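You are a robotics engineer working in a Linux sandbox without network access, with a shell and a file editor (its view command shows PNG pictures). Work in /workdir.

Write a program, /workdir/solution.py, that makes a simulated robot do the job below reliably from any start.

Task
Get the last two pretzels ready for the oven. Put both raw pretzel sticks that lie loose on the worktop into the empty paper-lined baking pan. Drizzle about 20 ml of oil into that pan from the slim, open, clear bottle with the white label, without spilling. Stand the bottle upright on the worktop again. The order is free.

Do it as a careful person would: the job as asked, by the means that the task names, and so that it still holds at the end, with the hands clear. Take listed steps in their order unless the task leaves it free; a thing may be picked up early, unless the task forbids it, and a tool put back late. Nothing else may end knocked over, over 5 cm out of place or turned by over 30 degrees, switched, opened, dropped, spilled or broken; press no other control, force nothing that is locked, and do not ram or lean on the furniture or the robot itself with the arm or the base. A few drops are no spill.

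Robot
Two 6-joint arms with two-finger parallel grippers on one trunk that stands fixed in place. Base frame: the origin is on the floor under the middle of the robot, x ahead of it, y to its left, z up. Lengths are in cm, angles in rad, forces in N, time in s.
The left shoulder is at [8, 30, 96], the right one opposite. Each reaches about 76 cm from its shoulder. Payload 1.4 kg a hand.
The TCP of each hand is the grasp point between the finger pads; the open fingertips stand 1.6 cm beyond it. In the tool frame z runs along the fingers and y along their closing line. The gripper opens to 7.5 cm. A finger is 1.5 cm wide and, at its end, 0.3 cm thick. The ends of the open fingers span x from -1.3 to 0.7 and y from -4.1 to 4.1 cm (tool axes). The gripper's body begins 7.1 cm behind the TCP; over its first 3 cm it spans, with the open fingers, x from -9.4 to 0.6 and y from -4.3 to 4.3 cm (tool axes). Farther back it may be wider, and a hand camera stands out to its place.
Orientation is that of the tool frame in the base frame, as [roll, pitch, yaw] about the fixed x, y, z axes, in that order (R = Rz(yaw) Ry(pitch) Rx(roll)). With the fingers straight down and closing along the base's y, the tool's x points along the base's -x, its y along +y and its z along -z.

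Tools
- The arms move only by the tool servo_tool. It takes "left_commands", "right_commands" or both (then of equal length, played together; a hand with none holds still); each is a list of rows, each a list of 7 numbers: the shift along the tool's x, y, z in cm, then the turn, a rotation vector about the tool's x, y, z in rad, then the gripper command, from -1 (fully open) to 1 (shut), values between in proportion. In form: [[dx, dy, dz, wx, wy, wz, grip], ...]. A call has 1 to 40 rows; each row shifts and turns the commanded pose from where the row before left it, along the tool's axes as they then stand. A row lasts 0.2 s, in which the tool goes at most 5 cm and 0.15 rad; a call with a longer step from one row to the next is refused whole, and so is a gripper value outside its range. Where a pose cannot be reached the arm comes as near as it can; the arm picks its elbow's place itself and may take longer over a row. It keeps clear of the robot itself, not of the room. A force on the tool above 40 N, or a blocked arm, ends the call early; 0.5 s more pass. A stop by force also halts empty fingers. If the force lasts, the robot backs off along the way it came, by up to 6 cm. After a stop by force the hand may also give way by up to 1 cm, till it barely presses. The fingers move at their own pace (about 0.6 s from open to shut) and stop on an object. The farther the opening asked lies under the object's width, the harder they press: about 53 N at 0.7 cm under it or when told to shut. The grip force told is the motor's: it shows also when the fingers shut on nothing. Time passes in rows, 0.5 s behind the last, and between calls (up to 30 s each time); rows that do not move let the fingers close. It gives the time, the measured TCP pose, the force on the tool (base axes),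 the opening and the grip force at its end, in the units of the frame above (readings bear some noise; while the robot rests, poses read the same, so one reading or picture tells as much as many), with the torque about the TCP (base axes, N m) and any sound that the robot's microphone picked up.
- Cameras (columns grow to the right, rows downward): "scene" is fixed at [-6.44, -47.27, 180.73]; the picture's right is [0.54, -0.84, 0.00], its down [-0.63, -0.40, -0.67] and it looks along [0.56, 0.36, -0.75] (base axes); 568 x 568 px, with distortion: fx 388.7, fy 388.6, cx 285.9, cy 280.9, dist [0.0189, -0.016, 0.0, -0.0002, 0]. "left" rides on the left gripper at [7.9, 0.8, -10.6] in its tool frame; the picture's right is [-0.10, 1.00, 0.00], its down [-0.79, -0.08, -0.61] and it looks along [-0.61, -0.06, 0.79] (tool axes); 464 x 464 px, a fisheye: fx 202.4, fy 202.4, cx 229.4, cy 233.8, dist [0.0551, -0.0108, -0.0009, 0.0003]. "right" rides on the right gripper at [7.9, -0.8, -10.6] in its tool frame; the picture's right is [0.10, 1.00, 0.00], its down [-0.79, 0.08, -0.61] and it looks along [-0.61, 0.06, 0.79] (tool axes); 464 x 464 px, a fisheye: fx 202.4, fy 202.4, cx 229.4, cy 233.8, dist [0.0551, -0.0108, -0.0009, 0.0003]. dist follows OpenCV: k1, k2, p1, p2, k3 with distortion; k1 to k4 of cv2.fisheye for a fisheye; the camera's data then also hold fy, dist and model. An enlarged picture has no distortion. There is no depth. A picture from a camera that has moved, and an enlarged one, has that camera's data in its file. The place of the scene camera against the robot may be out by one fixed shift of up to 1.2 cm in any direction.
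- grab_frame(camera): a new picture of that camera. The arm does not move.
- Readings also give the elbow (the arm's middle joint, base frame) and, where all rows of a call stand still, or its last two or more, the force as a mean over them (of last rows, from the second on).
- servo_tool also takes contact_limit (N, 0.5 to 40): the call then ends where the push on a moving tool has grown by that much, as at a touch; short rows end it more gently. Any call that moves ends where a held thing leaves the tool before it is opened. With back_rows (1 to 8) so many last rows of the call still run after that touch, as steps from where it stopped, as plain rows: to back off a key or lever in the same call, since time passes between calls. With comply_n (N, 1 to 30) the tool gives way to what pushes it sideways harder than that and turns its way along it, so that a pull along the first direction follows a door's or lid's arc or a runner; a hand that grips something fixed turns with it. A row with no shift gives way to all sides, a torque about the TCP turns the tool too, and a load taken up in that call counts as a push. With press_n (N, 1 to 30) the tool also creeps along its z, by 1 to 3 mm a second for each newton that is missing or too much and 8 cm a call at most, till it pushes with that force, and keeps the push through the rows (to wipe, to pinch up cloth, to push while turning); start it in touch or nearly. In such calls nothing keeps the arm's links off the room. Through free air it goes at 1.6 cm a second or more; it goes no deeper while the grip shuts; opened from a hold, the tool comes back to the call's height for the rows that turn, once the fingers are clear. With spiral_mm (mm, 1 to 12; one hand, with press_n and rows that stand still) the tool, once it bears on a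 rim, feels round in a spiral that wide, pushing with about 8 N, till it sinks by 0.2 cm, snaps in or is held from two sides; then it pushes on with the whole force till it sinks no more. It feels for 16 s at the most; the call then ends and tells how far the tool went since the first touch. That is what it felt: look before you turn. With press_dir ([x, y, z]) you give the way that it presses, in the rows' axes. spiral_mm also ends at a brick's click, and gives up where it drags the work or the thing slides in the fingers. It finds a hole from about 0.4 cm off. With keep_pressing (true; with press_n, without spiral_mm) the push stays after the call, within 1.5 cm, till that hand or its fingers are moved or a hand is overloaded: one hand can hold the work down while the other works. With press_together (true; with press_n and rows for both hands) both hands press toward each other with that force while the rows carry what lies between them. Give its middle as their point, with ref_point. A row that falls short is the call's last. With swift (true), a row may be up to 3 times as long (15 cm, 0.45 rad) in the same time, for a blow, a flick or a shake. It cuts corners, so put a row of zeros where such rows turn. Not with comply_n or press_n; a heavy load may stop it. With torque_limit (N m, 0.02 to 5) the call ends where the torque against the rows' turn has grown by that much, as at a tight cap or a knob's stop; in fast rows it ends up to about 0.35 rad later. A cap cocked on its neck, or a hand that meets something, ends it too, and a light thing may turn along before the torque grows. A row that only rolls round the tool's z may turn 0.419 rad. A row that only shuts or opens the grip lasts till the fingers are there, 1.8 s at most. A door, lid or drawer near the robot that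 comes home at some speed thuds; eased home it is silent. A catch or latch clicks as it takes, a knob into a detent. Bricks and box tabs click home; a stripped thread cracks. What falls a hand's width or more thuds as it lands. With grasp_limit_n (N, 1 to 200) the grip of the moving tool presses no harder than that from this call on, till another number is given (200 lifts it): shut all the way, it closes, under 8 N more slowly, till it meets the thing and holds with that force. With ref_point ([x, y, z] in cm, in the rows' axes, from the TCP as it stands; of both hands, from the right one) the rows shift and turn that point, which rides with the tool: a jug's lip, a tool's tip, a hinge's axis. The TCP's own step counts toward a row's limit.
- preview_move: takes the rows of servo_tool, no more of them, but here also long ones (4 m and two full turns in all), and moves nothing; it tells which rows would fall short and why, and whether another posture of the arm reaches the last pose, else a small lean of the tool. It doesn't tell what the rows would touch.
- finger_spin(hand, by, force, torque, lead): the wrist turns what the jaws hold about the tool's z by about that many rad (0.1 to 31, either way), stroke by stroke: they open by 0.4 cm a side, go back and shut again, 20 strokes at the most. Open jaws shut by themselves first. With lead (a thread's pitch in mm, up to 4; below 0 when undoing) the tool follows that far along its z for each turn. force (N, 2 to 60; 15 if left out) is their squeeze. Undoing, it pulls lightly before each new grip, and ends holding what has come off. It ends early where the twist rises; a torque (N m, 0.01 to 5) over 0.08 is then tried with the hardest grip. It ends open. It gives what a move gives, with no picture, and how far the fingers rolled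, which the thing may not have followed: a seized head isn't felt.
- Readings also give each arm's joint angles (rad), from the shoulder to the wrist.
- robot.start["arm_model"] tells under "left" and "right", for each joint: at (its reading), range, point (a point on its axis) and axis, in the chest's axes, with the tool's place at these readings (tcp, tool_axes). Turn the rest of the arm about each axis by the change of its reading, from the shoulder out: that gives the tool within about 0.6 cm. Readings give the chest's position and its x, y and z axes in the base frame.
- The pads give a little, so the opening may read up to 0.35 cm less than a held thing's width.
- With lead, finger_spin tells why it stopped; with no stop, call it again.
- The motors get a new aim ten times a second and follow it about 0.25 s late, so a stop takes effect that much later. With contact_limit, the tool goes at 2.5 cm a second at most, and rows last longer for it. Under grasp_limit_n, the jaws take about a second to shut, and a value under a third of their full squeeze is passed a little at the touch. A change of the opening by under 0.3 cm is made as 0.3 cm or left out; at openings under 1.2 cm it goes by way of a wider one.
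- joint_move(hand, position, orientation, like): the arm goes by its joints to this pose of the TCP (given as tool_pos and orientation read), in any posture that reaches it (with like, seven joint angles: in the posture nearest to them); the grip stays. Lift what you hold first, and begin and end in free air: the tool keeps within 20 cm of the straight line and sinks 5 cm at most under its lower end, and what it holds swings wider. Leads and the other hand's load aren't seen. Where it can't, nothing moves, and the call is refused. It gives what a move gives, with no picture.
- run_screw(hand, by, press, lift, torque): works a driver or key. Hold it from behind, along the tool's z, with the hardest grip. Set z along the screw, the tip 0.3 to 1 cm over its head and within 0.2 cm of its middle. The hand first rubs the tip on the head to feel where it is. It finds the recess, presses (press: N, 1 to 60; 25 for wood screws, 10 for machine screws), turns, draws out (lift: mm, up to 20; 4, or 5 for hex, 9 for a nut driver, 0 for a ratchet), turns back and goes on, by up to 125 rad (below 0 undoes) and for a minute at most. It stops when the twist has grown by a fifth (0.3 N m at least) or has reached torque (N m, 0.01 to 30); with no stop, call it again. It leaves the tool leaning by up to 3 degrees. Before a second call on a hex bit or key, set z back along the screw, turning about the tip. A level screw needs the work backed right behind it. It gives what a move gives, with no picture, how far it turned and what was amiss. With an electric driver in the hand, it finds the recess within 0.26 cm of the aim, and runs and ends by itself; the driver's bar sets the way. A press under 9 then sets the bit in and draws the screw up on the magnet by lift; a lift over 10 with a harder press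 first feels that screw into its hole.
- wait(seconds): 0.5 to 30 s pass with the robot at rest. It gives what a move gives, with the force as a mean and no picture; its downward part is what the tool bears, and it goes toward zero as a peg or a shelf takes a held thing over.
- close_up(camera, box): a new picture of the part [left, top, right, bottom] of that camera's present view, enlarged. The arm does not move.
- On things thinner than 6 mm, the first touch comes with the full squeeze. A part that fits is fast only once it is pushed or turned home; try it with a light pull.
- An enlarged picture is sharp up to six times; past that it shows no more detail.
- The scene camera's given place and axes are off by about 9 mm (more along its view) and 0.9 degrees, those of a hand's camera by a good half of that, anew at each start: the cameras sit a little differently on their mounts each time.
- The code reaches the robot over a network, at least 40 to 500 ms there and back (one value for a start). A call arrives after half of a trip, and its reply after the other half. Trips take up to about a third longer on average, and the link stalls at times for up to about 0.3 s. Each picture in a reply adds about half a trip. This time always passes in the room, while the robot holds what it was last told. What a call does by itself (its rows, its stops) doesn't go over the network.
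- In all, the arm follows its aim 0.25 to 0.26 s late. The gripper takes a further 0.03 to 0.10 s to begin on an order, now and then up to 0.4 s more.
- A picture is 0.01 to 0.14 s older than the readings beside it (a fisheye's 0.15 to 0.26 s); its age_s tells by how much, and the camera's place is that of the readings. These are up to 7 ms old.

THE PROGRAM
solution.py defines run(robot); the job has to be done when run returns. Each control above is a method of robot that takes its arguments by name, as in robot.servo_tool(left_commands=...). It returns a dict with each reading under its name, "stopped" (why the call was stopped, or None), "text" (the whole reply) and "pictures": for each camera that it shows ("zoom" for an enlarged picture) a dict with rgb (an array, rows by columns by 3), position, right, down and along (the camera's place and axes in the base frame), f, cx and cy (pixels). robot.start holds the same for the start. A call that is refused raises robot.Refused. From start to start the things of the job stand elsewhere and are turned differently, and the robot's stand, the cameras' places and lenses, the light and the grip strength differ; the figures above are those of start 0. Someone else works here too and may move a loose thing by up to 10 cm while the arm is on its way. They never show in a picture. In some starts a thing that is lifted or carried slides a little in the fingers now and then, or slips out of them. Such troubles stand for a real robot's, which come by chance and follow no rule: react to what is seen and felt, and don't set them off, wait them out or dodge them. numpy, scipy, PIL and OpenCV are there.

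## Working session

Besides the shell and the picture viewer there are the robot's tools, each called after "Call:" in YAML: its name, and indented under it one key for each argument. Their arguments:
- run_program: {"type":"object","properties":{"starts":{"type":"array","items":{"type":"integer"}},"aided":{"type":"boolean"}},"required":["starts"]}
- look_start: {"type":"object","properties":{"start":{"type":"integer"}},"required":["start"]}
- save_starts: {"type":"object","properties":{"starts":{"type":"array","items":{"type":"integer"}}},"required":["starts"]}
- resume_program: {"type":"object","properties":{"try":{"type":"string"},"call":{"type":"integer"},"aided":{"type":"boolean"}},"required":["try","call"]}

Start 0 reads:
time_s: 0.0
left_tool_pos: [30.8, 30.22, 88.53]
left_orientation: [3.137, 0.012, -3.142]
left_wrist_force: [-0.9, 0.5, -0.3]
left_moment: [0.02, -0.01, 0.03]
left_opening: 7.49
left_gripper_force: 0.0
left_joint angles: [-0.005, 0.136, 0.0, 2.061, 0.932, 1.576, -0.005]
left_elbow: [11.59, 30.01, 122.2]
right_tool_pos: [30.67, -29.78, 88.46]
right_orientation: [3.135, 0.007, -3.131]
right_wrist_force: [-0.3, 0.5, 0.5]
right_moment: [-0.01, -0.01, 0.0]
right_opening: 7.49
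right_gripper_force: 0.1
right_joint angles: [0.005, 0.136, 0.0, 2.066, 0.932, 1.564, -0.005]
right_elbow: [11.61, -30.0, 122.21]
chest position: [0.02, 0.0, 95.99]
chest axes: [[1.0, 0.0, 0.0], [0.0, 1.0, 0.0], [0.0, 0.0, 1.0]]
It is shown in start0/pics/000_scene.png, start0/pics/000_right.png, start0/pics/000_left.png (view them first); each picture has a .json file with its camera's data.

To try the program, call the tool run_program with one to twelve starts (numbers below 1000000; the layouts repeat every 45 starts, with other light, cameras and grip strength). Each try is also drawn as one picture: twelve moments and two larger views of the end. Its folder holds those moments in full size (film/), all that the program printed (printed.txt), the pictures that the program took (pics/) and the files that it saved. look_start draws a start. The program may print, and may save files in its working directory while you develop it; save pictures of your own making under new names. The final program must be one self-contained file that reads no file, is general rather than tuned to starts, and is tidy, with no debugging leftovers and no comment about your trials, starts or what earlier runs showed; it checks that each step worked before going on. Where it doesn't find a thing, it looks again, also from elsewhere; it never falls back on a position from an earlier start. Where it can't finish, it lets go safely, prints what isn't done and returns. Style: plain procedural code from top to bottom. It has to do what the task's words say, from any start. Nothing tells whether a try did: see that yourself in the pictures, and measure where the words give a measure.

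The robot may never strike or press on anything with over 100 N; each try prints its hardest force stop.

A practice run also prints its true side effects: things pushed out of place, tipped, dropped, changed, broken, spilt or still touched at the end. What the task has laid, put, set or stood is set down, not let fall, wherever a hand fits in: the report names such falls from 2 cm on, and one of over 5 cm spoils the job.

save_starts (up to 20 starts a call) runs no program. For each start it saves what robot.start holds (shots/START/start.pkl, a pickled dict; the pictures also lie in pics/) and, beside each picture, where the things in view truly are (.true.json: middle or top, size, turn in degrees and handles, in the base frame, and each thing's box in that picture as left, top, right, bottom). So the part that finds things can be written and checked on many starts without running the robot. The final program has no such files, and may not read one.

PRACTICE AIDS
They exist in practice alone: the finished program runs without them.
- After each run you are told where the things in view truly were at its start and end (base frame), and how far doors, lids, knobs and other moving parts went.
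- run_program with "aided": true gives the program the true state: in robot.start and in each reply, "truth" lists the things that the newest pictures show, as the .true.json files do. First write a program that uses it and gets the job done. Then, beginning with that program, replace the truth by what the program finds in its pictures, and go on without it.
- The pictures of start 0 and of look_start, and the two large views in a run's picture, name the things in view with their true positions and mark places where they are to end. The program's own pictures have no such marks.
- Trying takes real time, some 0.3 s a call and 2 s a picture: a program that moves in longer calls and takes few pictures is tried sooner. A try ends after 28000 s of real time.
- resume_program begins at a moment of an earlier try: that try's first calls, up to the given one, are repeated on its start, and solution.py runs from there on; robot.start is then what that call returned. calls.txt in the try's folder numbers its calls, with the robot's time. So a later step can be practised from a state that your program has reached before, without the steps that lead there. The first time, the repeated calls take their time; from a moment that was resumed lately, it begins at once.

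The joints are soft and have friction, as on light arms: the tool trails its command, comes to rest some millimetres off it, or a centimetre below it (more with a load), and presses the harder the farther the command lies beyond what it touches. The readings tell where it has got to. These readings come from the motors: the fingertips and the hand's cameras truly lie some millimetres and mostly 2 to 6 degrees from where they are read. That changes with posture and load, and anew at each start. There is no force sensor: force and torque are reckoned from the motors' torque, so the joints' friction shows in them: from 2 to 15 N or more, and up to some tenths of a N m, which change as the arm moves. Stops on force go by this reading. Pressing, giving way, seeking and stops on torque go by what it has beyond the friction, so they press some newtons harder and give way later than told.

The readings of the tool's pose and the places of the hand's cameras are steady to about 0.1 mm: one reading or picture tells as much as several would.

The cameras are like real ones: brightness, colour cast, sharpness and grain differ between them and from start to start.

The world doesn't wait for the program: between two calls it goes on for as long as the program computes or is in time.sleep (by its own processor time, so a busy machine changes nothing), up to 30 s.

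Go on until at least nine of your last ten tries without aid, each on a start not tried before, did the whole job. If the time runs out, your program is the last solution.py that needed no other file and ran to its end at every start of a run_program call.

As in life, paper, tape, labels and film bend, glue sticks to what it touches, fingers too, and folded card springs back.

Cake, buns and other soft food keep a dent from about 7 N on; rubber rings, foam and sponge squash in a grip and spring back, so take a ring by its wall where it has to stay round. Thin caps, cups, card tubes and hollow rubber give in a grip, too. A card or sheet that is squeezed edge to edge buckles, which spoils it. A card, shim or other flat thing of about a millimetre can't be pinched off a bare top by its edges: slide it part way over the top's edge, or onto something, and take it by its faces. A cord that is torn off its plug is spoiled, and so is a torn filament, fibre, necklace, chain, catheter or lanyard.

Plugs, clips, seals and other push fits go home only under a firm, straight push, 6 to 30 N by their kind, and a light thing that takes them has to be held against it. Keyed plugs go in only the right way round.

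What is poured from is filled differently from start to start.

```bash
cd /workdir; ls -laR . | head -50; cat start0/pics/*.json; nproc; free -g; python3 -c "import cv2, numpy, scipy; print(cv2.__version__, numpy.__version__, scipy.__version__)"; python3 --version
```

```text
.:
total 16
drwxr-xr-x  4 agent agent 4096 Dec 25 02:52 .
drwxr-xr-x 22 root  root  4096 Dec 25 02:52 ..
drwxr-xr-x  2 agent agent 4096 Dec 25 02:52 pics
drwxr-xr-x  3 agent agent 4096 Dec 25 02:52 start0

./pics:
total 8
drwxr-xr-x 2 agent agent 4096 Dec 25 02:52 .
drwxr-xr-x 4 agent agent 4096 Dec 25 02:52 ..

./start0:
total 12
drwxr-xr-x 3 agent agent 4096 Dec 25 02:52 .
drwxr-xr-x 4 agent agent 4096 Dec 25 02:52 ..
drwxr-xr-x 2 agent agent 4096 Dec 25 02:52 pics

./start0/pics:
total 1100
drwxr-xr-x 2 agent agent   4096 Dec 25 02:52 .
drwxr-xr-x 3 agent agent   4096 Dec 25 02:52 ..
-rw-r--r-- 1 agent agent    271 Jan  1  1970 000_left.json
-rw-r--r-- 1 agent agent 316504 Jan  1  1970 000_left.png
-rw-r--r-- 1 agent agent    273 Jan  1  1970 000_right.json
-rw-r--r-- 1 agent agent 324477 Jan  1  1970 000_right.png
-rw-r--r-- 1 agent agent    272 Jan  1  1970 000_scene.json
-rw-r--r-- 1 agent agent 457452 Jan  1  1970 000_scene.png
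{"position": [22.75, 30.93, 99.07], "right": [0.0985, 0.9951, 0.0088], "down": [0.7803, -0.0828, 0.62], "along": [0.6177, -0.0542, -0.7845], "f": 202.4, "cx": 229.4, "cy": 233.8, "fy": 202.4, "dist": [0.0551, -0.0108, -0.0009, 0.0003], "model": "fisheye", "age_s": 0.173}{"position": [22.59, -30.77, 99.03], "right": [-0.1073, 0.9942, 0.0078], "down": [0.7824, 0.0797, 0.6176], "along": [0.6134, 0.0724, -0.7865], "f": 202.4, "cx": 229.4, "cy": 233.8, "fy": 202.4, "dist": [0.0551, -0.0108, -0.0009, 0.0003], "model": "fisheye", "age_s": 0.233}{"position": [-6.44, -47.27, 180.73], "right": [0.5366, -0.8438, 0.0], "down": [-0.6301, -0.4007, -0.6651], "along": [0.5612, 0.3569, -0.7468], "f": 388.7, "cx": 285.9, "cy": 280.9, "fy": 388.6, "dist": [0.0189, -0.016, 0.0, -0.0002, 0], "model": "radial", "age_s": 0.053}2
               total        used        free      shared  buff/cache   available
Mem:               3           0           3           0           0           3
Swap:              0           0           0
4.12.0 2.3.5 1.16.1
Python 3.13.15
```

View /workdir/start0/pics/000_scene.png

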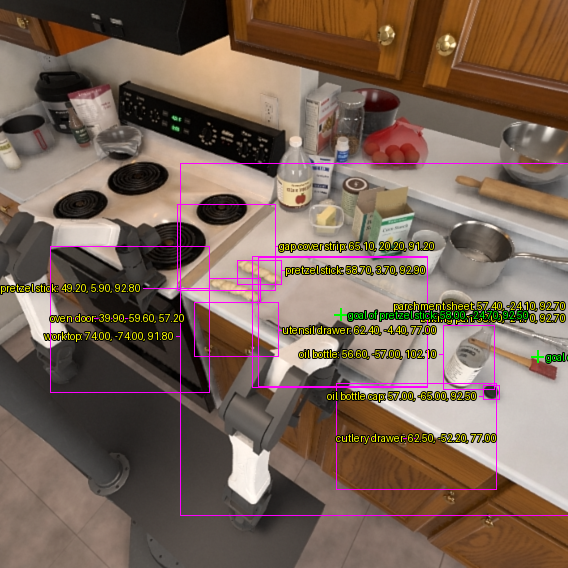

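View /workdir/start0/pics/000_right.png

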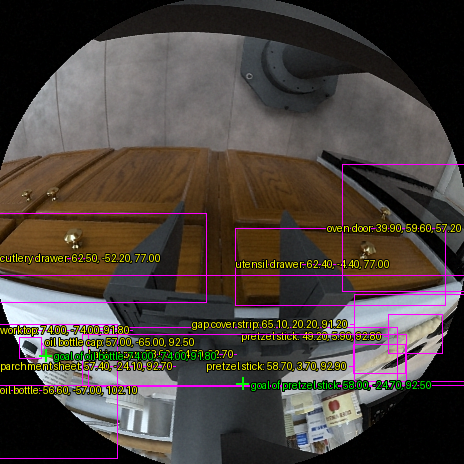

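View /workdir/start0/pics/000_left.png

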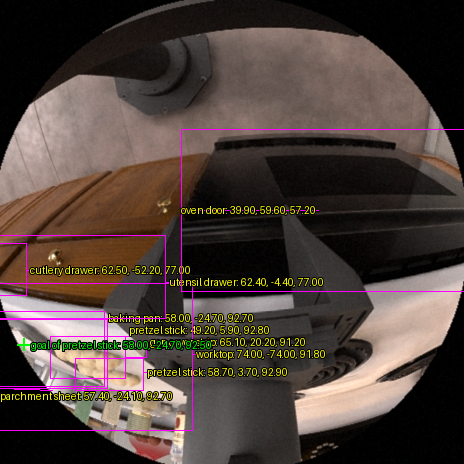

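Call:
save_starts:
  starts: [0,1,2,3,4,5,6,7,8,9,10,11,12,13,14,15,16,17,18,19]

```text
shots/0: start.pkl, pics/000_scene.true.json, pics/000_right.true.json, pics/000_left.true.json
shots/1: start.pkl, pics/000_scene.true.json, pics/000_right.true.json, pics/000_left.true.json
shots/2: start.pkl, pics/000_scene.true.json, pics/000_right.true.json, pics/000_left.true.json
shots/3: start.pkl, pics/000_scene.true.json, pics/000_right.true.json, pics/000_left.true.json
shots/4: start.pkl, pics/000_scene.true.json, pics/000_right.true.json, pics/000_left.true.json
shots/5: start.pkl, pics/000_scene.true.json, pics/000_right.true.json, pics/000_left.true.json
shots/6: start.pkl, pics/000_scene.true.json, pics/000_right.true.json, pics/000_left.true.json
shots/7: start.pkl, pics/000_scene.true.json, pics/000_right.true.json, pics/000_left.true.json
shots/8: start.pkl, pics/000_scene.true.json, pics/000_right.true.json, pics/000_left.true.json
shots/9: start.pkl, pics/000_scene.true.json, pics/000_right.true.json, pics/000_left.true.json
shots/10: start.pkl, pics/000_scene.true.json, pics/000_right.true.json, pics/000_left.true.json
shots/11: start.pkl, pics/000_scene.true.json, pics/000_right.true.json, pics/000_left.true.json
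shots/12: start.pkl, pics/000_scene.true.json, pics/000_right.true.json, pics/000_left.true.json
shots/13: start.pkl, pics/000_scene.true.json, pics/000_right.true.json, pics/000_left.true.json
shots/14: start.pkl, pics/000_scene.true.json, pics/000_right.true.json, pics/000_left.true.json
shots/15: start.pkl, pics/000_scene.true.json, pics/000_right.true.json, pics/000_left.true.json
shots/16: start.pkl, pics/000_scene.true.json, pics/000_right.true.json, pics/000_left.true.json
shots/17: start.pkl, pics/000_scene.true.json, pics/000_right.true.json, pics/000_left.true.json
shots/18: start.pkl, pics/000_scene.true.json, pics/000_right.true.json, pics/000_left.true.json
shots/19: start.pkl, pics/000_scene.true.json, pics/000_right.true.json, pics/000_left.true.json
```

```bash
cd /workdir; ls -R shots | head -30; cat shots/0/pics/*scene*.true.json
```

```text
shots:
0
1
10
11
12
13
14
15
16
17
18
19
2
3
4
5
6
7
8
9

shots/0:
pics
start.pkl

shots/0/pics:
000_left.json
000_left.png
000_left.true.json
{"time_s": 0.0, "things": [{"name": "pretzel stick", "centre": [49.2, 5.9, 92.8], "corners": [[51.2, -1.0, 92.3], [47.8, 14.1, 92.8], [46.8, 13.0, 92.3], [49.3, -1.6, 92.1]], "top_z": 94.3, "box": [209, 278, 260, 302]}, {"name": "baking pan", "centre": [58.0, -24.7, 92.7], "size": [27.5, 38.5, 1.9], "yaw": 0.0, "tilt": 0, "foot_top_z": [91.8, 93.7], "box": [258, 257, 427, 386]}, {"name": "pretzel stick", "centre": [58.7, 3.7, 92.9], "corners": [[59.5, -3.6, 92.9], [59.5, 10.7, 92.6], [58.0, 11.6, 92.6], [58.2, -3.1, 92.0]], "top_z": 94.3, "box": [237, 260, 281, 284]}, {"name": "oil bottle", "centre": [56.6, -57.0, 102.1], "size": [6.4, 6.1, 20.7], "yaw": 109.0, "tilt": 0, "foot_top_z": [91.8, 112.5], "box": [443, 325, 494, 389]}, {"name": "worktop", "top": [74.0, -74.0, 91.8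], "size": [180.0, 62.0], "yaw": -90.0, "box": [180, 163, 575, 515]}, {"name": "parchment sheet", "centre": [57.4, -24.1, 92.7], "corners": [[70.9, -44.1, 93.9], [70.8, -4.0, 94.0], [44.0, -4.0, 94.6], [44.1, -44.4, 94.0]], "top_z": 94.6, "own_corners": [[44.1, -44.4, 94.0], [70.9, -44.1, 93.9], [70.8, -4.0, 94.0], [44.0, -4.0, 94.6]], "lies_open": 0.99, "box": [252, 256, 427, 387]}, {"name": "gap cover strip", "centre": [65.1, 20.2, 91.2], "size": [4.8, 46.4, 1.7], "yaw": -90.0, "tilt": 0, "foot_top_z": [90.4, 92.1], "box": [177, 204, 275, 290]}, {"name": "cutlery drawer", "centre": [62.5, -52.2, 77.0], "handles": [[40.4, -52.2, 78.8]], "moves": "slides", "axis": [-1.0, 0.0, 0.0], "now": 0.0, "shut_open": [0.0, 40.0], "box": [336, 383, 496, 489]}, {"name": "utensil drawer", "centre": [62.4, -4.4, 77.0], "handles": [[40.4, -4.4, 78.8]], "moves": "slides", "axis": [-1.0, 0.0, 0.0], "now": 0.0, "shut_open": [0.0, 40.0], "box": [194, 302, 278, 356]}, {"name": "oven door", "centre": [39.9, 59.6, 57.2], "handles": [[34.2, 59.6, 83.8]], "moves": "turns", "axis": [0.0, -1.0, 0.0], "pivot": [40.2, 97.6, 28.8], "now": -0.0, "shut_open": [0.0, 88.0], "box": [50, 246, 209, 392]}, {"name": "oil bottle cap", "centre": [57.0, -65.0, 92.5], "size": [3.0, 3.0, 1.5], "yaw": -90.0, "tilt": 0, "foot_top_z": [91.8, 93.3], "box": [483, 385, 499, 399]}]}
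```

```bash
cd /workdir; cat > show.py <<'E'
import json,pickle,sys,glob,os
for s in sorted(int(os.path.basename(p)) for p in glob.glob('shots/*')):
    t=json.load(open(f'shots/{s}/pics/000_scene.true.json'))['things']
    c=json.load(open(f'shots/{s}/pics/000_scene.json'))
    print('==',s,'cam',c['position'],c['along'],c['f'])
    for o in t:
        n=o['name']
        if n=='pretzel stick':
            import numpy as np
            k=np.array(o['corners']); 
            d=k[:,None,:2]-k[None,:,:2]; L=np.linalg.norm(d,axis=2); i,j=np.unravel_index(L.argmax(),L.shape)
            a=np.degrees(np.arctan2(d[i,j,1],d[i,j,0]))%180
            print('  stick',o['centre'],'len %.1f ang %.0f'%(L.max(),a),o['top_z'],end=';')
    print()
    for o in t:
        n=o['name']
        if n in('baking pan','oil bottle','oil bottle cap'): print('  ',n[:14],o['centre'],o['size'],o['yaw'],end=';')
        if n=='worktop': print(' wt',o['top'],o['yaw'],end=';')
    print()
E
python3 show.py; python3 -c "
import pickle
d=pickle.load(open('shots/0/start.pkl','rb'))
for k,v in d.items():
    if k=='pictures':
        for c,p in v.items(): print(c,{a:(b if a!='rgb' else b.shape) for a,b in p.items()})
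    else: print(k,v)
"
```

```text
== 0 cam [-6.44, -47.27, 180.73] [0.5612, 0.3569, -0.7468] 388.7
  stick [49.2, 5.9, 92.8] len 15.8 ang 95 94.3;  stick [58.7, 3.7, 92.9] len 15.3 ang 96 94.3;
   baking pan [58.0, -24.7, 92.7] [27.5, 38.5, 1.9] 0.0;   oil bottle [56.6, -57.0, 102.1] [6.4, 6.1, 20.7] 109.0; wt [74.0, -74.0, 91.8] -90.0;   oil bottle cap [57.0, -65.0, 92.5] [3.0, 3.0, 1.5] -90.0;
== 1 cam [0.09, -51.05, 177.86] [0.3894, 0.493, -0.778] 476.0
  stick [39.2, 25.9, 92.8] len 15.8 ang 95 94.3;  stick [48.7, 23.7, 92.9] len 15.3 ang 96 94.3;
   baking pan [46.6, -2.9, 92.7] [27.5, 38.5, 1.9] -88.0;   oil bottle [45.6, -21.8, 102.1] [6.4, 6.1, 20.7] 89.0; wt [64.0, -54.0, 91.8] -90.0;   oil bottle cap [47.0, -45.0, 92.5] [3.0, 3.0, 1.5] -90.0;
== 2 cam [44.53, 83.87, 166.9] [-0.183, -0.7183, -0.6713] 521.3
  stick [39.2, 25.9, 92.8] len 15.8 ang 95 94.3;  stick [48.7, 23.7, 92.9] len 15.3 ang 96 94.3;
   baking pan [46.7, -5.0, 92.7] [27.5, 38.5, 1.9] -97.0;   oil bottle [48.8, -36.7, 102.1] [6.4, 6.1, 20.7] 169.0; wt [64.0, -54.0, 91.8] -90.0;   oil bottle cap [47.0, -45.0, 92.5] [3.0, 3.0, 1.5] -90.0;
== 3 cam [-2.59, -46.58, 176.21] [0.5145, 0.3581, -0.7791] 519.0
  stick [44.2, 10.9, 92.8] len 15.8 ang 95 94.3;  stick [53.7, 8.7, 92.9] len 15.3 ang 96 94.3;
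   baking pan [56.0, -18.0, 92.7] [27.5, 38.5, 1.9] -90.0;   oil bottle [57.0, -41.0, 102.1] [6.4, 6.1, 20.7] -51.0;   oil bottle cap [52.0, -60.0, 92.5] [3.0, 3.0, 1.5] -90.0;
== 4 cam [54.46, -55.74, 182.92] [-0.1403, 0.6578, -0.74] 613.0
  stick [39.2, 25.9, 92.8] len 15.8 ang 95 94.3;  stick [48.7, 23.7, 92.9] len 15.3 ang 96 94.3;
   baking pan [47.9, -0.1, 92.7] [27.5, 38.5, 1.9] 87.0;   oil bottle [36.1, -25.7, 102.1] [6.4, 6.1, 20.7] -151.0; wt [64.0, -54.0, 91.8] -90.0;   oil bottle cap [47.0, -45.0, 92.5] [3.0, 3.0, 1.5] -90.0;
== 5 cam [-5.86, -49.33, 177.64] [0.5581, 0.3936, -0.7305] 403.7
  stick [49.2, 5.9, 92.8] len 15.8 ang 95 94.3;  stick [58.7, 3.7, 92.9] len 15.3 ang 96 94.3;
   baking pan [61.0, -23.0, 92.7] [27.5, 38.5, 1.9] -90.0;   oil bottle [51.9, -55.0, 102.1] [6.4, 6.1, 20.7] 135.0; wt [74.0, -74.0, 91.8] -90.0;   oil bottle cap [57.0, -65.0, 92.5] [3.0, 3.0, 1.5] -90.0;
== 6 cam [39.01, -72.64, 156.29] [0.0993, 0.8228, -0.5597] 494.6
  stick [49.2, 15.9, 92.8] len 15.8 ang 95 94.3;  stick [58.7, 13.7, 92.9] len 15.3 ang 96 94.3;
   baking pan [61.0, -13.0, 92.7] [27.5, 38.5, 1.9] -90.0;   oil bottle [44.9, -33.0, 102.1] [6.4, 6.1, 20.7] -19.0; wt [74.0, -64.0, 91.8] -90.0;   oil bottle cap [57.0, -55.0, 92.5] [3.0, 3.0, 1.5] -90.0;
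== 7 cam [9.73, -59.0, 184.64] [0.3984, 0.4681, -0.7888] 466.7
  stick [49.2, 5.9, 92.8] len 15.8 ang 95 94.3;  stick [58.7, 3.7, 92.9] len 15.3 ang 96 94.3;
   baking pan [59.2, -28.2, 92.7] [27.5, 38.5, 1.9] -91.0;   oil bottle [50.8, -56.9, 102.1] [6.4, 6.1, 20.7] -54.0;   oil bottle cap [57.0, -65.0, 92.5] [3.0, 3.0, 1.5] -90.0;
== 8 cam [36.22, -91.89, 172.56] [0.1131, 0.7003, -0.7048] 560.5
  stick [44.2, -9.1, 92.8] len 15.8 ang 95 94.3;  stick [53.7, -11.3, 92.9] len 15.3 ang 96 94.3;
   baking pan [52.2, -39.2, 92.7] [27.5, 38.5, 1.9] 82.0;   oil bottle [41.2, -63.3, 102.1] [6.4, 6.1, 20.7] -39.0; wt [69.0, -89.0, 91.8] -90.0;
== 9 cam [49.28, -69.75, 170.91] [-0.0076, 0.7308, -0.6825] 553.7
  stick [44.2, 20.9, 92.8] len 15.8 ang 95 94.3;  stick [53.7, 18.7, 92.9] len 15.3 ang 96 94.3;
   baking pan [54.2, -6.7, 92.7] [27.5, 38.5, 1.9] 85.0;   oil bottle [57.1, -38.3, 102.1] [6.4, 6.1, 20.7] -68.0; wt [69.0, -59.0, 91.8] -90.0;   oil bottle cap [52.0, -50.0, 92.5] [3.0, 3.0, 1.5] -90.0;
== 10 cam [50.02, -78.56, 158.04] [0.0015, 0.828, -0.5607] 644.8
  stick [44.2, 15.9, 92.8] len 15.8 ang 95 94.3;  stick [53.7, 13.7, 92.9] len 15.3 ang 96 94.3;
   baking pan [56.0, -13.0, 92.7] [27.5, 38.5, 1.9] -90.0;   oil bottle [57.2, -37.8, 102.1] [6.4, 6.1, 20.7] 81.0; wt [69.0, -64.0, 91.8] -90.0;   oil bottle cap [52.0, -55.0, 92.5] [3.0, 3.0, 1.5] -90.0;
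== 11 cam [38.56, -68.51, 174.48] [0.0723, 0.7309, -0.6786] 588.5
  stick [39.2, 25.9, 92.8] len 15.8 ang 95 94.3;  stick [48.7, 23.7, 92.9] len 15.3 ang 96 94.3;
   baking pan [47.6, -1.6, 92.7] [27.5, 38.5, 1.9] -100.0;   oil bottle [52.1, -33.2, 102.1] [6.4, 6.1, 20.7] 21.0;   oil bottle cap [47.0, -45.0, 92.5] [3.0, 3.0, 1.5] -90.0;
== 12 cam [42.97, -78.18, 157.34] [0.0945, 0.8296, -0.5504] 642.1
  stick [44.2, 20.9, 92.8] len 15.8 ang 95 94.3;  stick [53.7, 18.7, 92.9] len 15.3 ang 96 94.3;
   baking pan [56.0, -8.0, 92.7] [27.5, 38.5, 1.9] -90.0;   oil bottle [56.5, -37.5, 102.1] [6.4, 6.1, 20.7] -86.0; wt [69.0, -59.0, 91.8] -90.0;   oil bottle cap [52.0, -50.0, 92.5] [3.0, 3.0, 1.5] -90.0;
== 13 cam [39.3, -103.82, 186.47] [0.0696, 0.8116, -0.58] 759.0
  stick [39.2, 25.9, 92.8] len 15.8 ang 95 94.3;  stick [48.7, 23.7, 92.9] len 15.3 ang 96 94.3;
   baking pan [51.0, -3.0, 92.7] [27.5, 38.5, 1.9] -90.0;   oil bottle [42.6, -32.0, 102.1] [6.4, 6.1, 20.7] 3.0; wt [64.0, -54.0, 91.8] -90.0;   oil bottle cap [47.0, -45.0, 92.5] [3.0, 3.0, 1.5] -90.0;
== 14 cam [56.68, -94.3, 164.41] [-0.0535, 0.7898, -0.611] 592.1
  stick [49.2, 5.9, 92.8] len 15.8 ang 95 94.3;  stick [58.7, 3.7, 92.9] len 15.3 ang 96 94.3;
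   baking pan [58.4, -26.8, 92.7] [27.5, 38.5, 1.9] 84.0;   oil bottle [58.3, -58.3, 102.1] [6.4, 6.1, 20.7] -106.0; wt [74.0, -74.0, 91.8] -90.0;   oil bottle cap [57.0, -65.0, 92.5] [3.0, 3.0, 1.5] -90.0;
== 15 cam [41.5, -79.64, 160.42] [-0.0011, 0.8617, -0.5075] 720.6
  stick [39.2, 25.9, 92.8] len 15.8 ang 95 94.3;  stick [48.7, 23.7, 92.9] len 15.3 ang 96 94.3;
   baking pan [48.6, -0.5, 92.7] [27.5, 38.5, 1.9] -83.0;   oil bottle [45.7, -23.7, 102.1] [6.4, 6.1, 20.7] -5.0; wt [64.0, -54.0, 91.8] -90.0;   oil bottle cap [47.0, -45.0, 92.5] [3.0, 3.0, 1.5] -90.0;
== 16 cam [65.23, -77.32, 158.3] [-0.3432, 0.7729, -0.5336] 621.4
  stick [39.2, 25.9, 92.8] len 15.8 ang 95 94.3;  stick [48.7, 23.7, 92.9] len 15.3 ang 96 94.3;
   baking pan [51.0, -3.0, 92.7] [27.5, 38.5, 1.9] -90.0;   oil bottle [51.7, -26.8, 102.1] [6.4, 6.1, 20.7] 35.0;   oil bottle cap [47.0, -45.0, 92.5] [3.0, 3.0, 1.5] -90.0;
== 17 cam [14.09, -58.53, 186.39] [0.2701, 0.4893, -0.8292] 482.2
  stick [44.2, 10.9, 92.8] len 15.8 ang 95 94.3;  stick [53.7, 8.7, 92.9] len 15.3 ang 96 94.3;
   baking pan [50.2, -14.7, 92.7] [27.5, 38.5, 1.9] 89.0;   oil bottle [42.3, -54.8, 102.1] [6.4, 6.1, 20.7] 96.0; wt [69.0, -69.0, 91.8] -90.0;   oil bottle cap [52.0, -60.0, 92.5] [3.0, 3.0, 1.5] -90.0;
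== 18 cam [7.67, -56.53, 176.22] [0.4129, 0.5214, -0.7468] 516.1
  stick [49.2, 5.9, 92.8] len 15.8 ang 95 94.3;  stick [58.7, 3.7, 92.9] len 15.3 ang 96 94.3;
   baking pan [61.0, -23.0, 92.7] [27.5, 38.5, 1.9] -90.0;   oil bottle [45.9, -48.6, 102.1] [6.4, 6.1, 20.7] 176.0;   oil bottle cap [57.0, -65.0, 92.5] [3.0, 3.0, 1.5] -90.0;
== 19 cam [30.94, -57.93, 166.1] [0.1087, 0.8363, -0.5374] 486.2
  stick [30.6, 46.0, 92.8] len 15.8 ang 141 94.3;  stick [38.9, 51.2, 92.9] len 15.3 ang 141 94.3;
   baking pan [58.8, 29.7, 92.7] [27.5, 38.5, 1.9] -56.0;   oil bottle [72.1, 0.4, 102.1] [6.4, 6.1, 20.7] -33.0; wt [104.7, 7.1, 91.8] -45.0;
stopped None
text time_s: 0.0
left_tool_pos: [30.8, 30.22, 88.53]
left_orientation: [3.137, 0.012, -3.142]
left_wrist_force: [-0.9, 0.5, -0.3]
left_moment: [0.02, -0.01, 0.03]
left_opening: 7.49
left_gripper_force: 0.0
left_joint angles: [-0.005, 0.136, 0.0, 2.061, 0.932, 1.576, -0.005]
left_elbow: [11.59, 30.01, 122.2]
right_tool_pos: [30.67, -29.78, 88.46]
right_orientation: [3.135, 0.007, -3.131]
right_wrist_force: [-0.3, 0.5, 0.5]
right_moment: [-0.01, -0.01, 0.0]
right_opening: 7.49
right_gripper_force: 0.1
right_joint angles: [0.005, 0.136, 0.0, 2.066, 0.932, 1.564, -0.005]
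right_elbow: [11.61, -30.0, 122.21]
chest position: [0.02, 0.0, 95.99]
chest axes: [[1.0, 0.0, 0.0], [0.0, 1.0, 0.0], [0.0, 0.0, 1.0]]
time_s 0.0
left_tool_pos [30.8, 30.22, 88.53]
left_orientation [3.137, 0.012, -3.142]
left_wrist_force [-0.9, 0.5, -0.3]
left_moment [0.02, -0.01, 0.03]
left_opening 7.49
left_gripper_force 0.0
left_joint angles [-0.005, 0.136, 0.0, 2.061, 0.932, 1.576, -0.005]
left_elbow [11.59, 30.01, 122.2]
right_tool_pos [30.67, -29.78, 88.46]
right_orientation [3.135, 0.007, -3.131]
right_wrist_force [-0.3, 0.5, 0.5]
right_moment [-0.01, -0.01, 0.0]
right_opening 7.49
right_gripper_force 0.1
right_joint angles [0.005, 0.136, 0.0, 2.066, 0.932, 1.564, -0.005]
right_elbow [11.61, -30.0, 122.21]
chest position [0.02, 0.0, 95.99]
chest axes [[1.0, 0.0, 0.0], [0.0, 1.0, 0.0], [0.0, 0.0, 1.0]]
scene {'position': array([ -6.44, -47.27, 180.73]), 'right': array([ 0.5366, -0.8438,  0.    ]), 'down': array([-0.6301, -0.4007, -0.6651]), 'along': array([ 0.5612,  0.3569, -0.7468]), 'f': 388.7, 'cx': 285.9, 'cy': 280.9, 'fy': 388.6, 'dist': array([ 0.0189, -0.016 ,  0.    , -0.0002,  0.    ]), 'model': 'radial', 'age_s': 0.053, 'rgb': (568, 568, 3)}
right {'position': array([ 22.59, -30.77,  99.03]), 'right': array([-0.1073,  0.9942,  0.0078]), 'down': array([0.7824, 0.0797, 0.6176]), 'along': array([ 0.6134,  0.0724, -0.7865]), 'f': 202.4, 'cx': 229.4, 'cy': 233.8, 'fy': 202.4, 'dist': array([ 0.0551, -0.0108, -0.0009,  0.0003]), 'model': 'fisheye', 'age_s': 0.233, 'rgb': (464, 464, 3)}
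left {'position': array([22.75, 30.93, 99.07]), 'right': array([0.0985, 0.9951, 0.0088]), 'down': array([ 0.7803, -0.0828,  0.62  ]), 'along': array([ 0.6177, -0.0542, -0.7845]), 'f': 202.4, 'cx': 229.4, 'cy': 233.8, 'fy': 202.4, 'dist': array([ 0.0551, -0.0108, -0.0009,  0.0003]), 'model': 'fisheye', 'age_s': 0.173, 'rgb': (464, 464, 3)}
arm_model {'left': {'at': [-0.00436, 0.13648, 0.0, 2.06193, 0.93148, 1.57673, -0.00489], 'range': [[-2.58309, 3.01942], [-1.53589, 2.05949], [0.0, 0.0], [0.03491, 3.05433], [-1.53589, 1.53589], [0.03491, 3.10669], [-2.05949, 2.05949]], 'point': [[6.0, 30.0, -4.09], [8.0, 30.01, 0.0], [8.0, 30.01, 0.0], [11.59, 30.02, 26.15], [34.95, 30.13, 16.62], [38.98, 30.15, 9.27], [35.07, 30.15, 5.69]], 'axis': [[0.0, 0.0, -1.0], [-0.0044, 1.0, 0.0], [0.0, 0.0, 0.0], [-0.0044, 1.0, 0.0], [-0.0044, 1.0, 0.0], [0.9999, 0.0044, 0.0116], [-0.0116, -0.006, 0.9999]], 'slides': [False, False, False, False, False, False, False], 'tcp': [30.82, 30.23, -7.46], 'tool_axes': [[-0.9999, 0.0004, -0.0116], [0.0004, 1.0, 0.006], [0.0116, 0.006, -0.9999]]}, 'right': {'at': [0.00489, 0.13683, 0.0, 2.06577, 0.93201, 1.56416, -0.00576], 'range': [[-2.58309, 3.01942], [-1.53589, 2.05949], [0.0, 0.0], [0.03491, 3.05433], [-1.53589, 1.53589], [0.03491, 3.10669], [-2.05949, 2.05949]], 'point': [[6.0, -30.0, -4.09], [8.0, -29.99, 0.0], [8.0, -29.99, 0.0], [11.6, -29.97, 26.15], [34.92, -29.86, 16.53], [38.92, -29.84, 9.15], [34.99, -29.84, 5.6]], 'axis': [[0.0, 0.0, 1.0], [-0.0049, 1.0, 0.0], [0.0, 0.0, 0.0], [-0.0049, 1.0, 0.0], [-0.0049, 1.0, 0.0], [-1.0, -0.0049, -0.007], [0.007, 0.0067, -1.0]], 'slides': [False, False, False, False, False, False, False], 'tcp': [30.68, -29.79, -7.53], 'tool_axes': [[-0.9999, -0.0105, -0.007], [-0.0106, 0.9999, 0.0066], [0.007, 0.0067,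 -1.0]]}}
```

```bash
cd /workdir; python3 -c "
from PIL import Image
for k in range(2):
    W=Image.new('RGB',(568*3,568*2))
    for i in range(6):
        W.paste(Image.open(f'shots/{k*6+i}/pics/000_scene.png'),((i%3)*568,(i//3)*568))
    W.save(f'/tmp/m{k}.png')
"
```

```text
(no output)
```

View /tmp/m0.png

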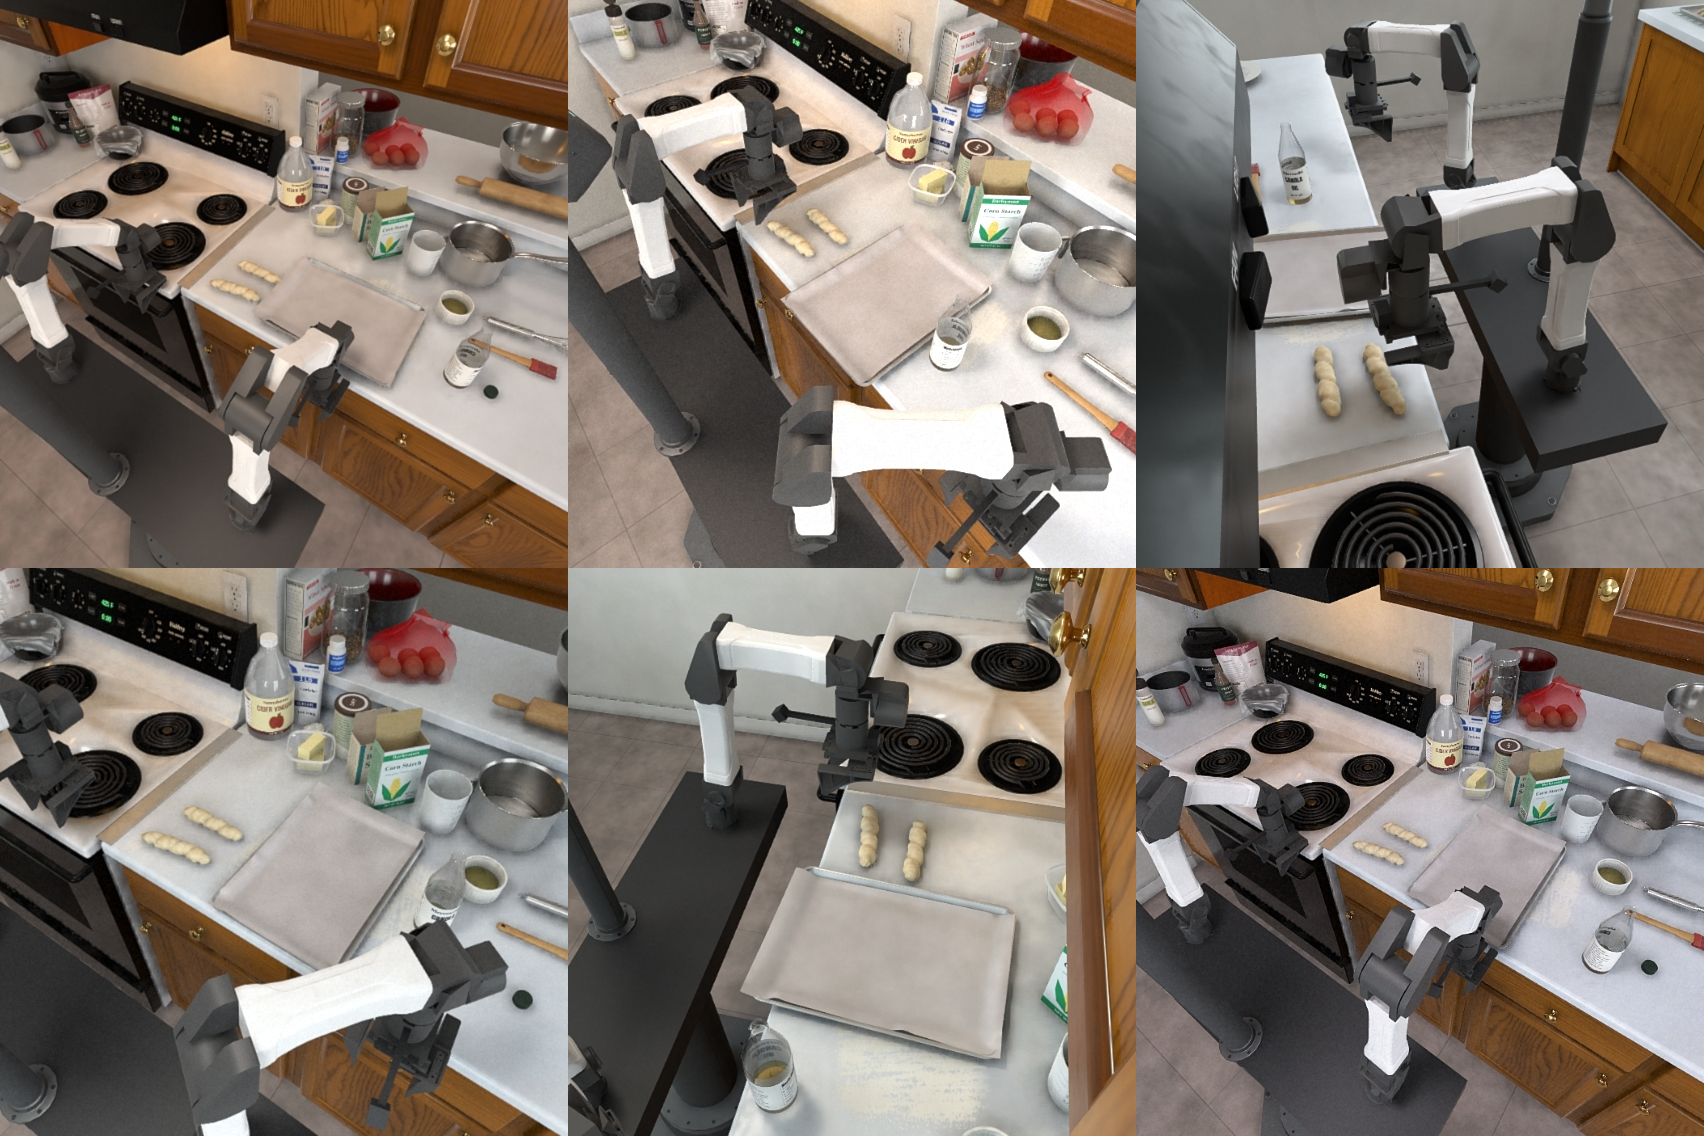

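View /tmp/m1.png

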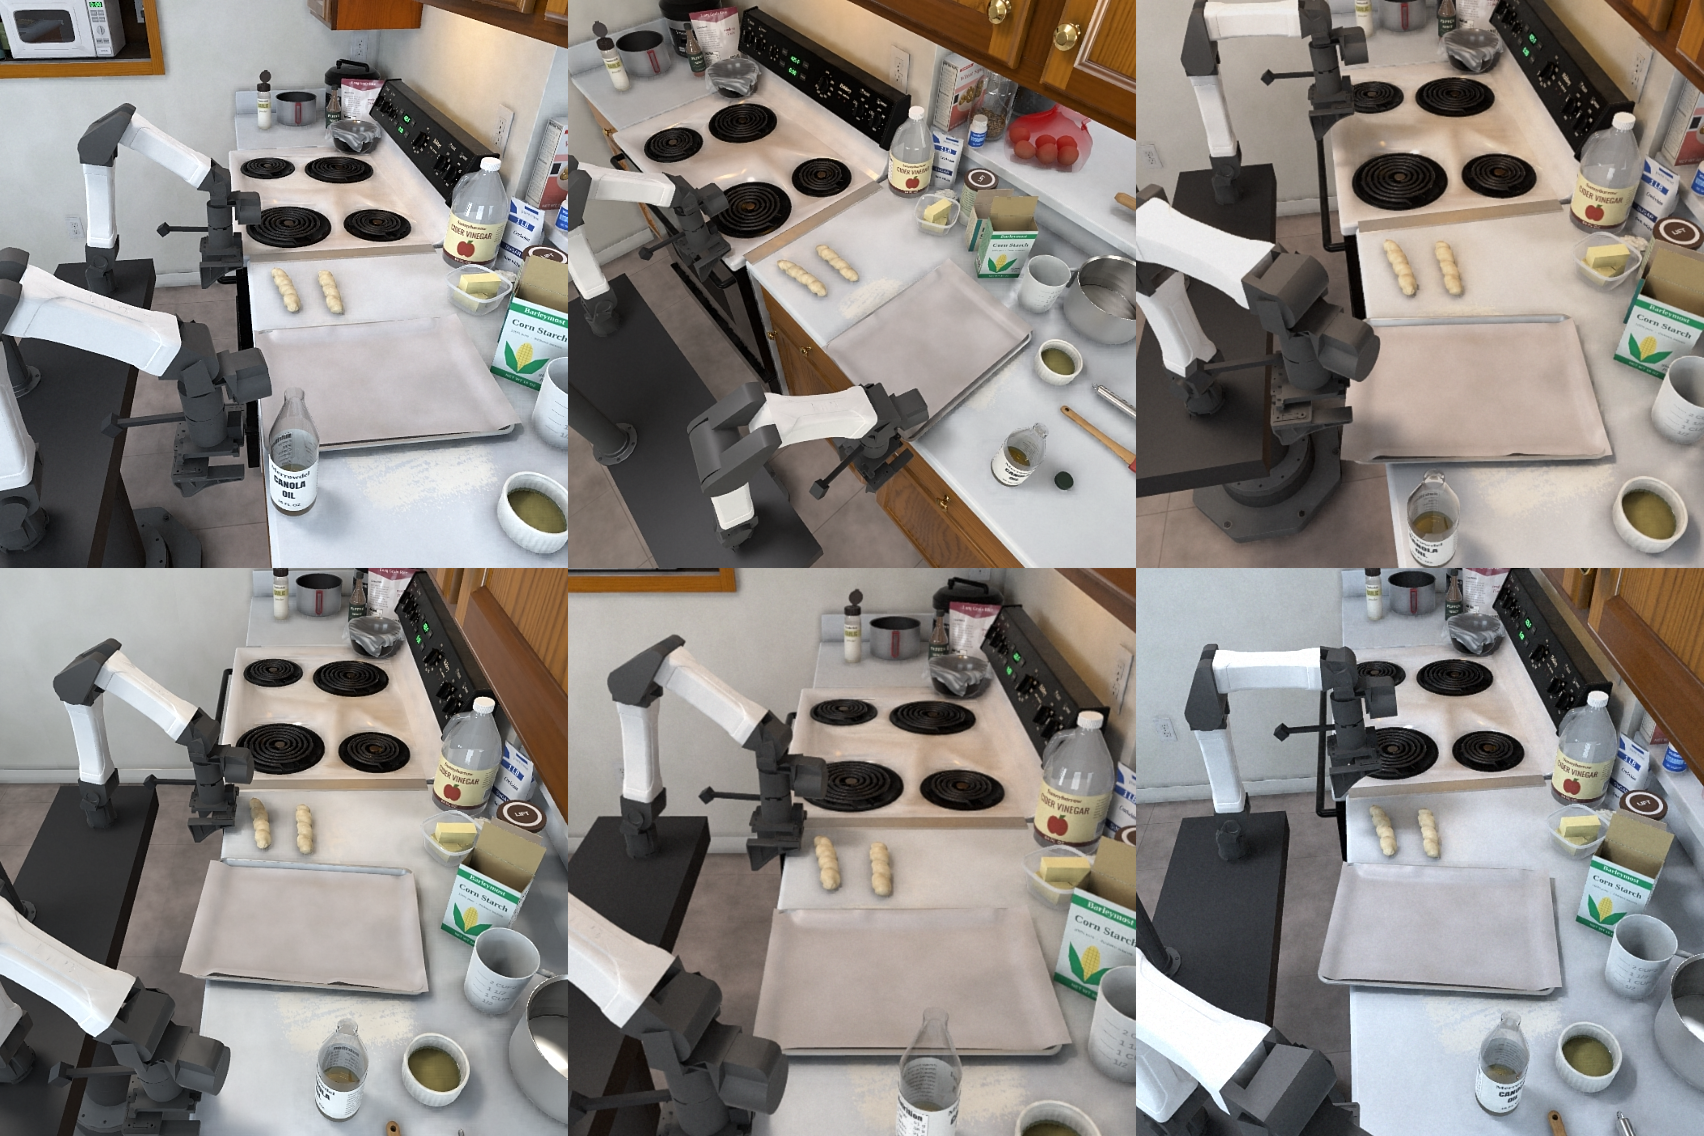

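Call:
save_starts:
  starts: [20,21,22,23,24,25,26,27,28,29,30,31,32,33,34,35,36,37,38,39]

```text
shots/20: start.pkl, pics/000_scene.true.json, pics/000_right.true.json, pics/000_left.true.json
shots/21: start.pkl, pics/000_scene.true.json, pics/000_right.true.json, pics/000_left.true.json
shots/22: start.pkl, pics/000_scene.true.json, pics/000_right.true.json, pics/000_left.true.json
shots/23: start.pkl, pics/000_scene.true.json, pics/000_right.true.json, pics/000_left.true.json
shots/24: start.pkl, pics/000_scene.true.json, pics/000_right.true.json, pics/000_left.true.json
shots/25: start.pkl, pics/000_scene.true.json, pics/000_right.true.json, pics/000_left.true.json
shots/26: start.pkl, pics/000_scene.true.json, pics/000_right.true.json, pics/000_left.true.json
shots/27: start.pkl, pics/000_scene.true.json, pics/000_right.true.json, pics/000_left.true.json
shots/28: start.pkl, pics/000_scene.true.json, pics/000_right.true.json, pics/000_left.true.json
shots/29: start.pkl, pics/000_scene.true.json, pics/000_right.true.json, pics/000_left.true.json
shots/30: start.pkl, pics/000_scene.true.json, pics/000_right.true.json, pics/000_left.true.json
shots/31: start.pkl, pics/000_scene.true.json, pics/000_right.true.json, pics/000_left.true.json
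shots/32: start.pkl, pics/000_scene.true.json, pics/000_right.true.json, pics/000_left.true.json
shots/33: start.pkl, pics/000_scene.true.json, pics/000_right.true.json, pics/000_left.true.json
shots/34: start.pkl, pics/000_scene.true.json, pics/000_right.true.json, pics/000_left.true.json
shots/35: start.pkl, pics/000_scene.true.json, pics/000_right.true.json, pics/000_left.true.json
shots/36: start.pkl, pics/000_scene.true.json, pics/000_right.true.json, pics/000_left.true.json
shots/37: start.pkl, pics/000_scene.true.json, pics/000_right.true.json, pics/000_left.true.json
shots/38: start.pkl, pics/000_scene.true.json, pics/000_right.true.json, pics/000_left.true.json
shots/39: start.pkl, pics/000_scene.true.json, pics/000_right.true.json, pics/000_left.true.json
```

Call:
save_starts:
  starts: [40,41,42,43,44,45,46,47,64]

```text
shots/40: start.pkl, pics/000_scene.true.json, pics/000_right.true.json, pics/000_left.true.json
shots/41: start.pkl, pics/000_scene.true.json, pics/000_right.true.json, pics/000_left.true.json
shots/42: start.pkl, pics/000_scene.true.json, pics/000_right.true.json, pics/000_left.true.json
shots/43: start.pkl, pics/000_scene.true.json, pics/000_right.true.json, pics/000_left.true.json
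shots/44: start.pkl, pics/000_scene.true.json, pics/000_right.true.json, pics/000_left.true.json
shots/45: start.pkl, pics/000_scene.true.json, pics/000_right.true.json, pics/000_left.true.json
shots/46: start.pkl, pics/000_scene.true.json, pics/000_right.true.json, pics/000_left.true.json
shots/47: start.pkl, pics/000_scene.true.json, pics/000_right.true.json, pics/000_left.true.json
shots/64: start.pkl, pics/000_scene.true.json, pics/000_right.true.json, pics/000_left.true.json
```

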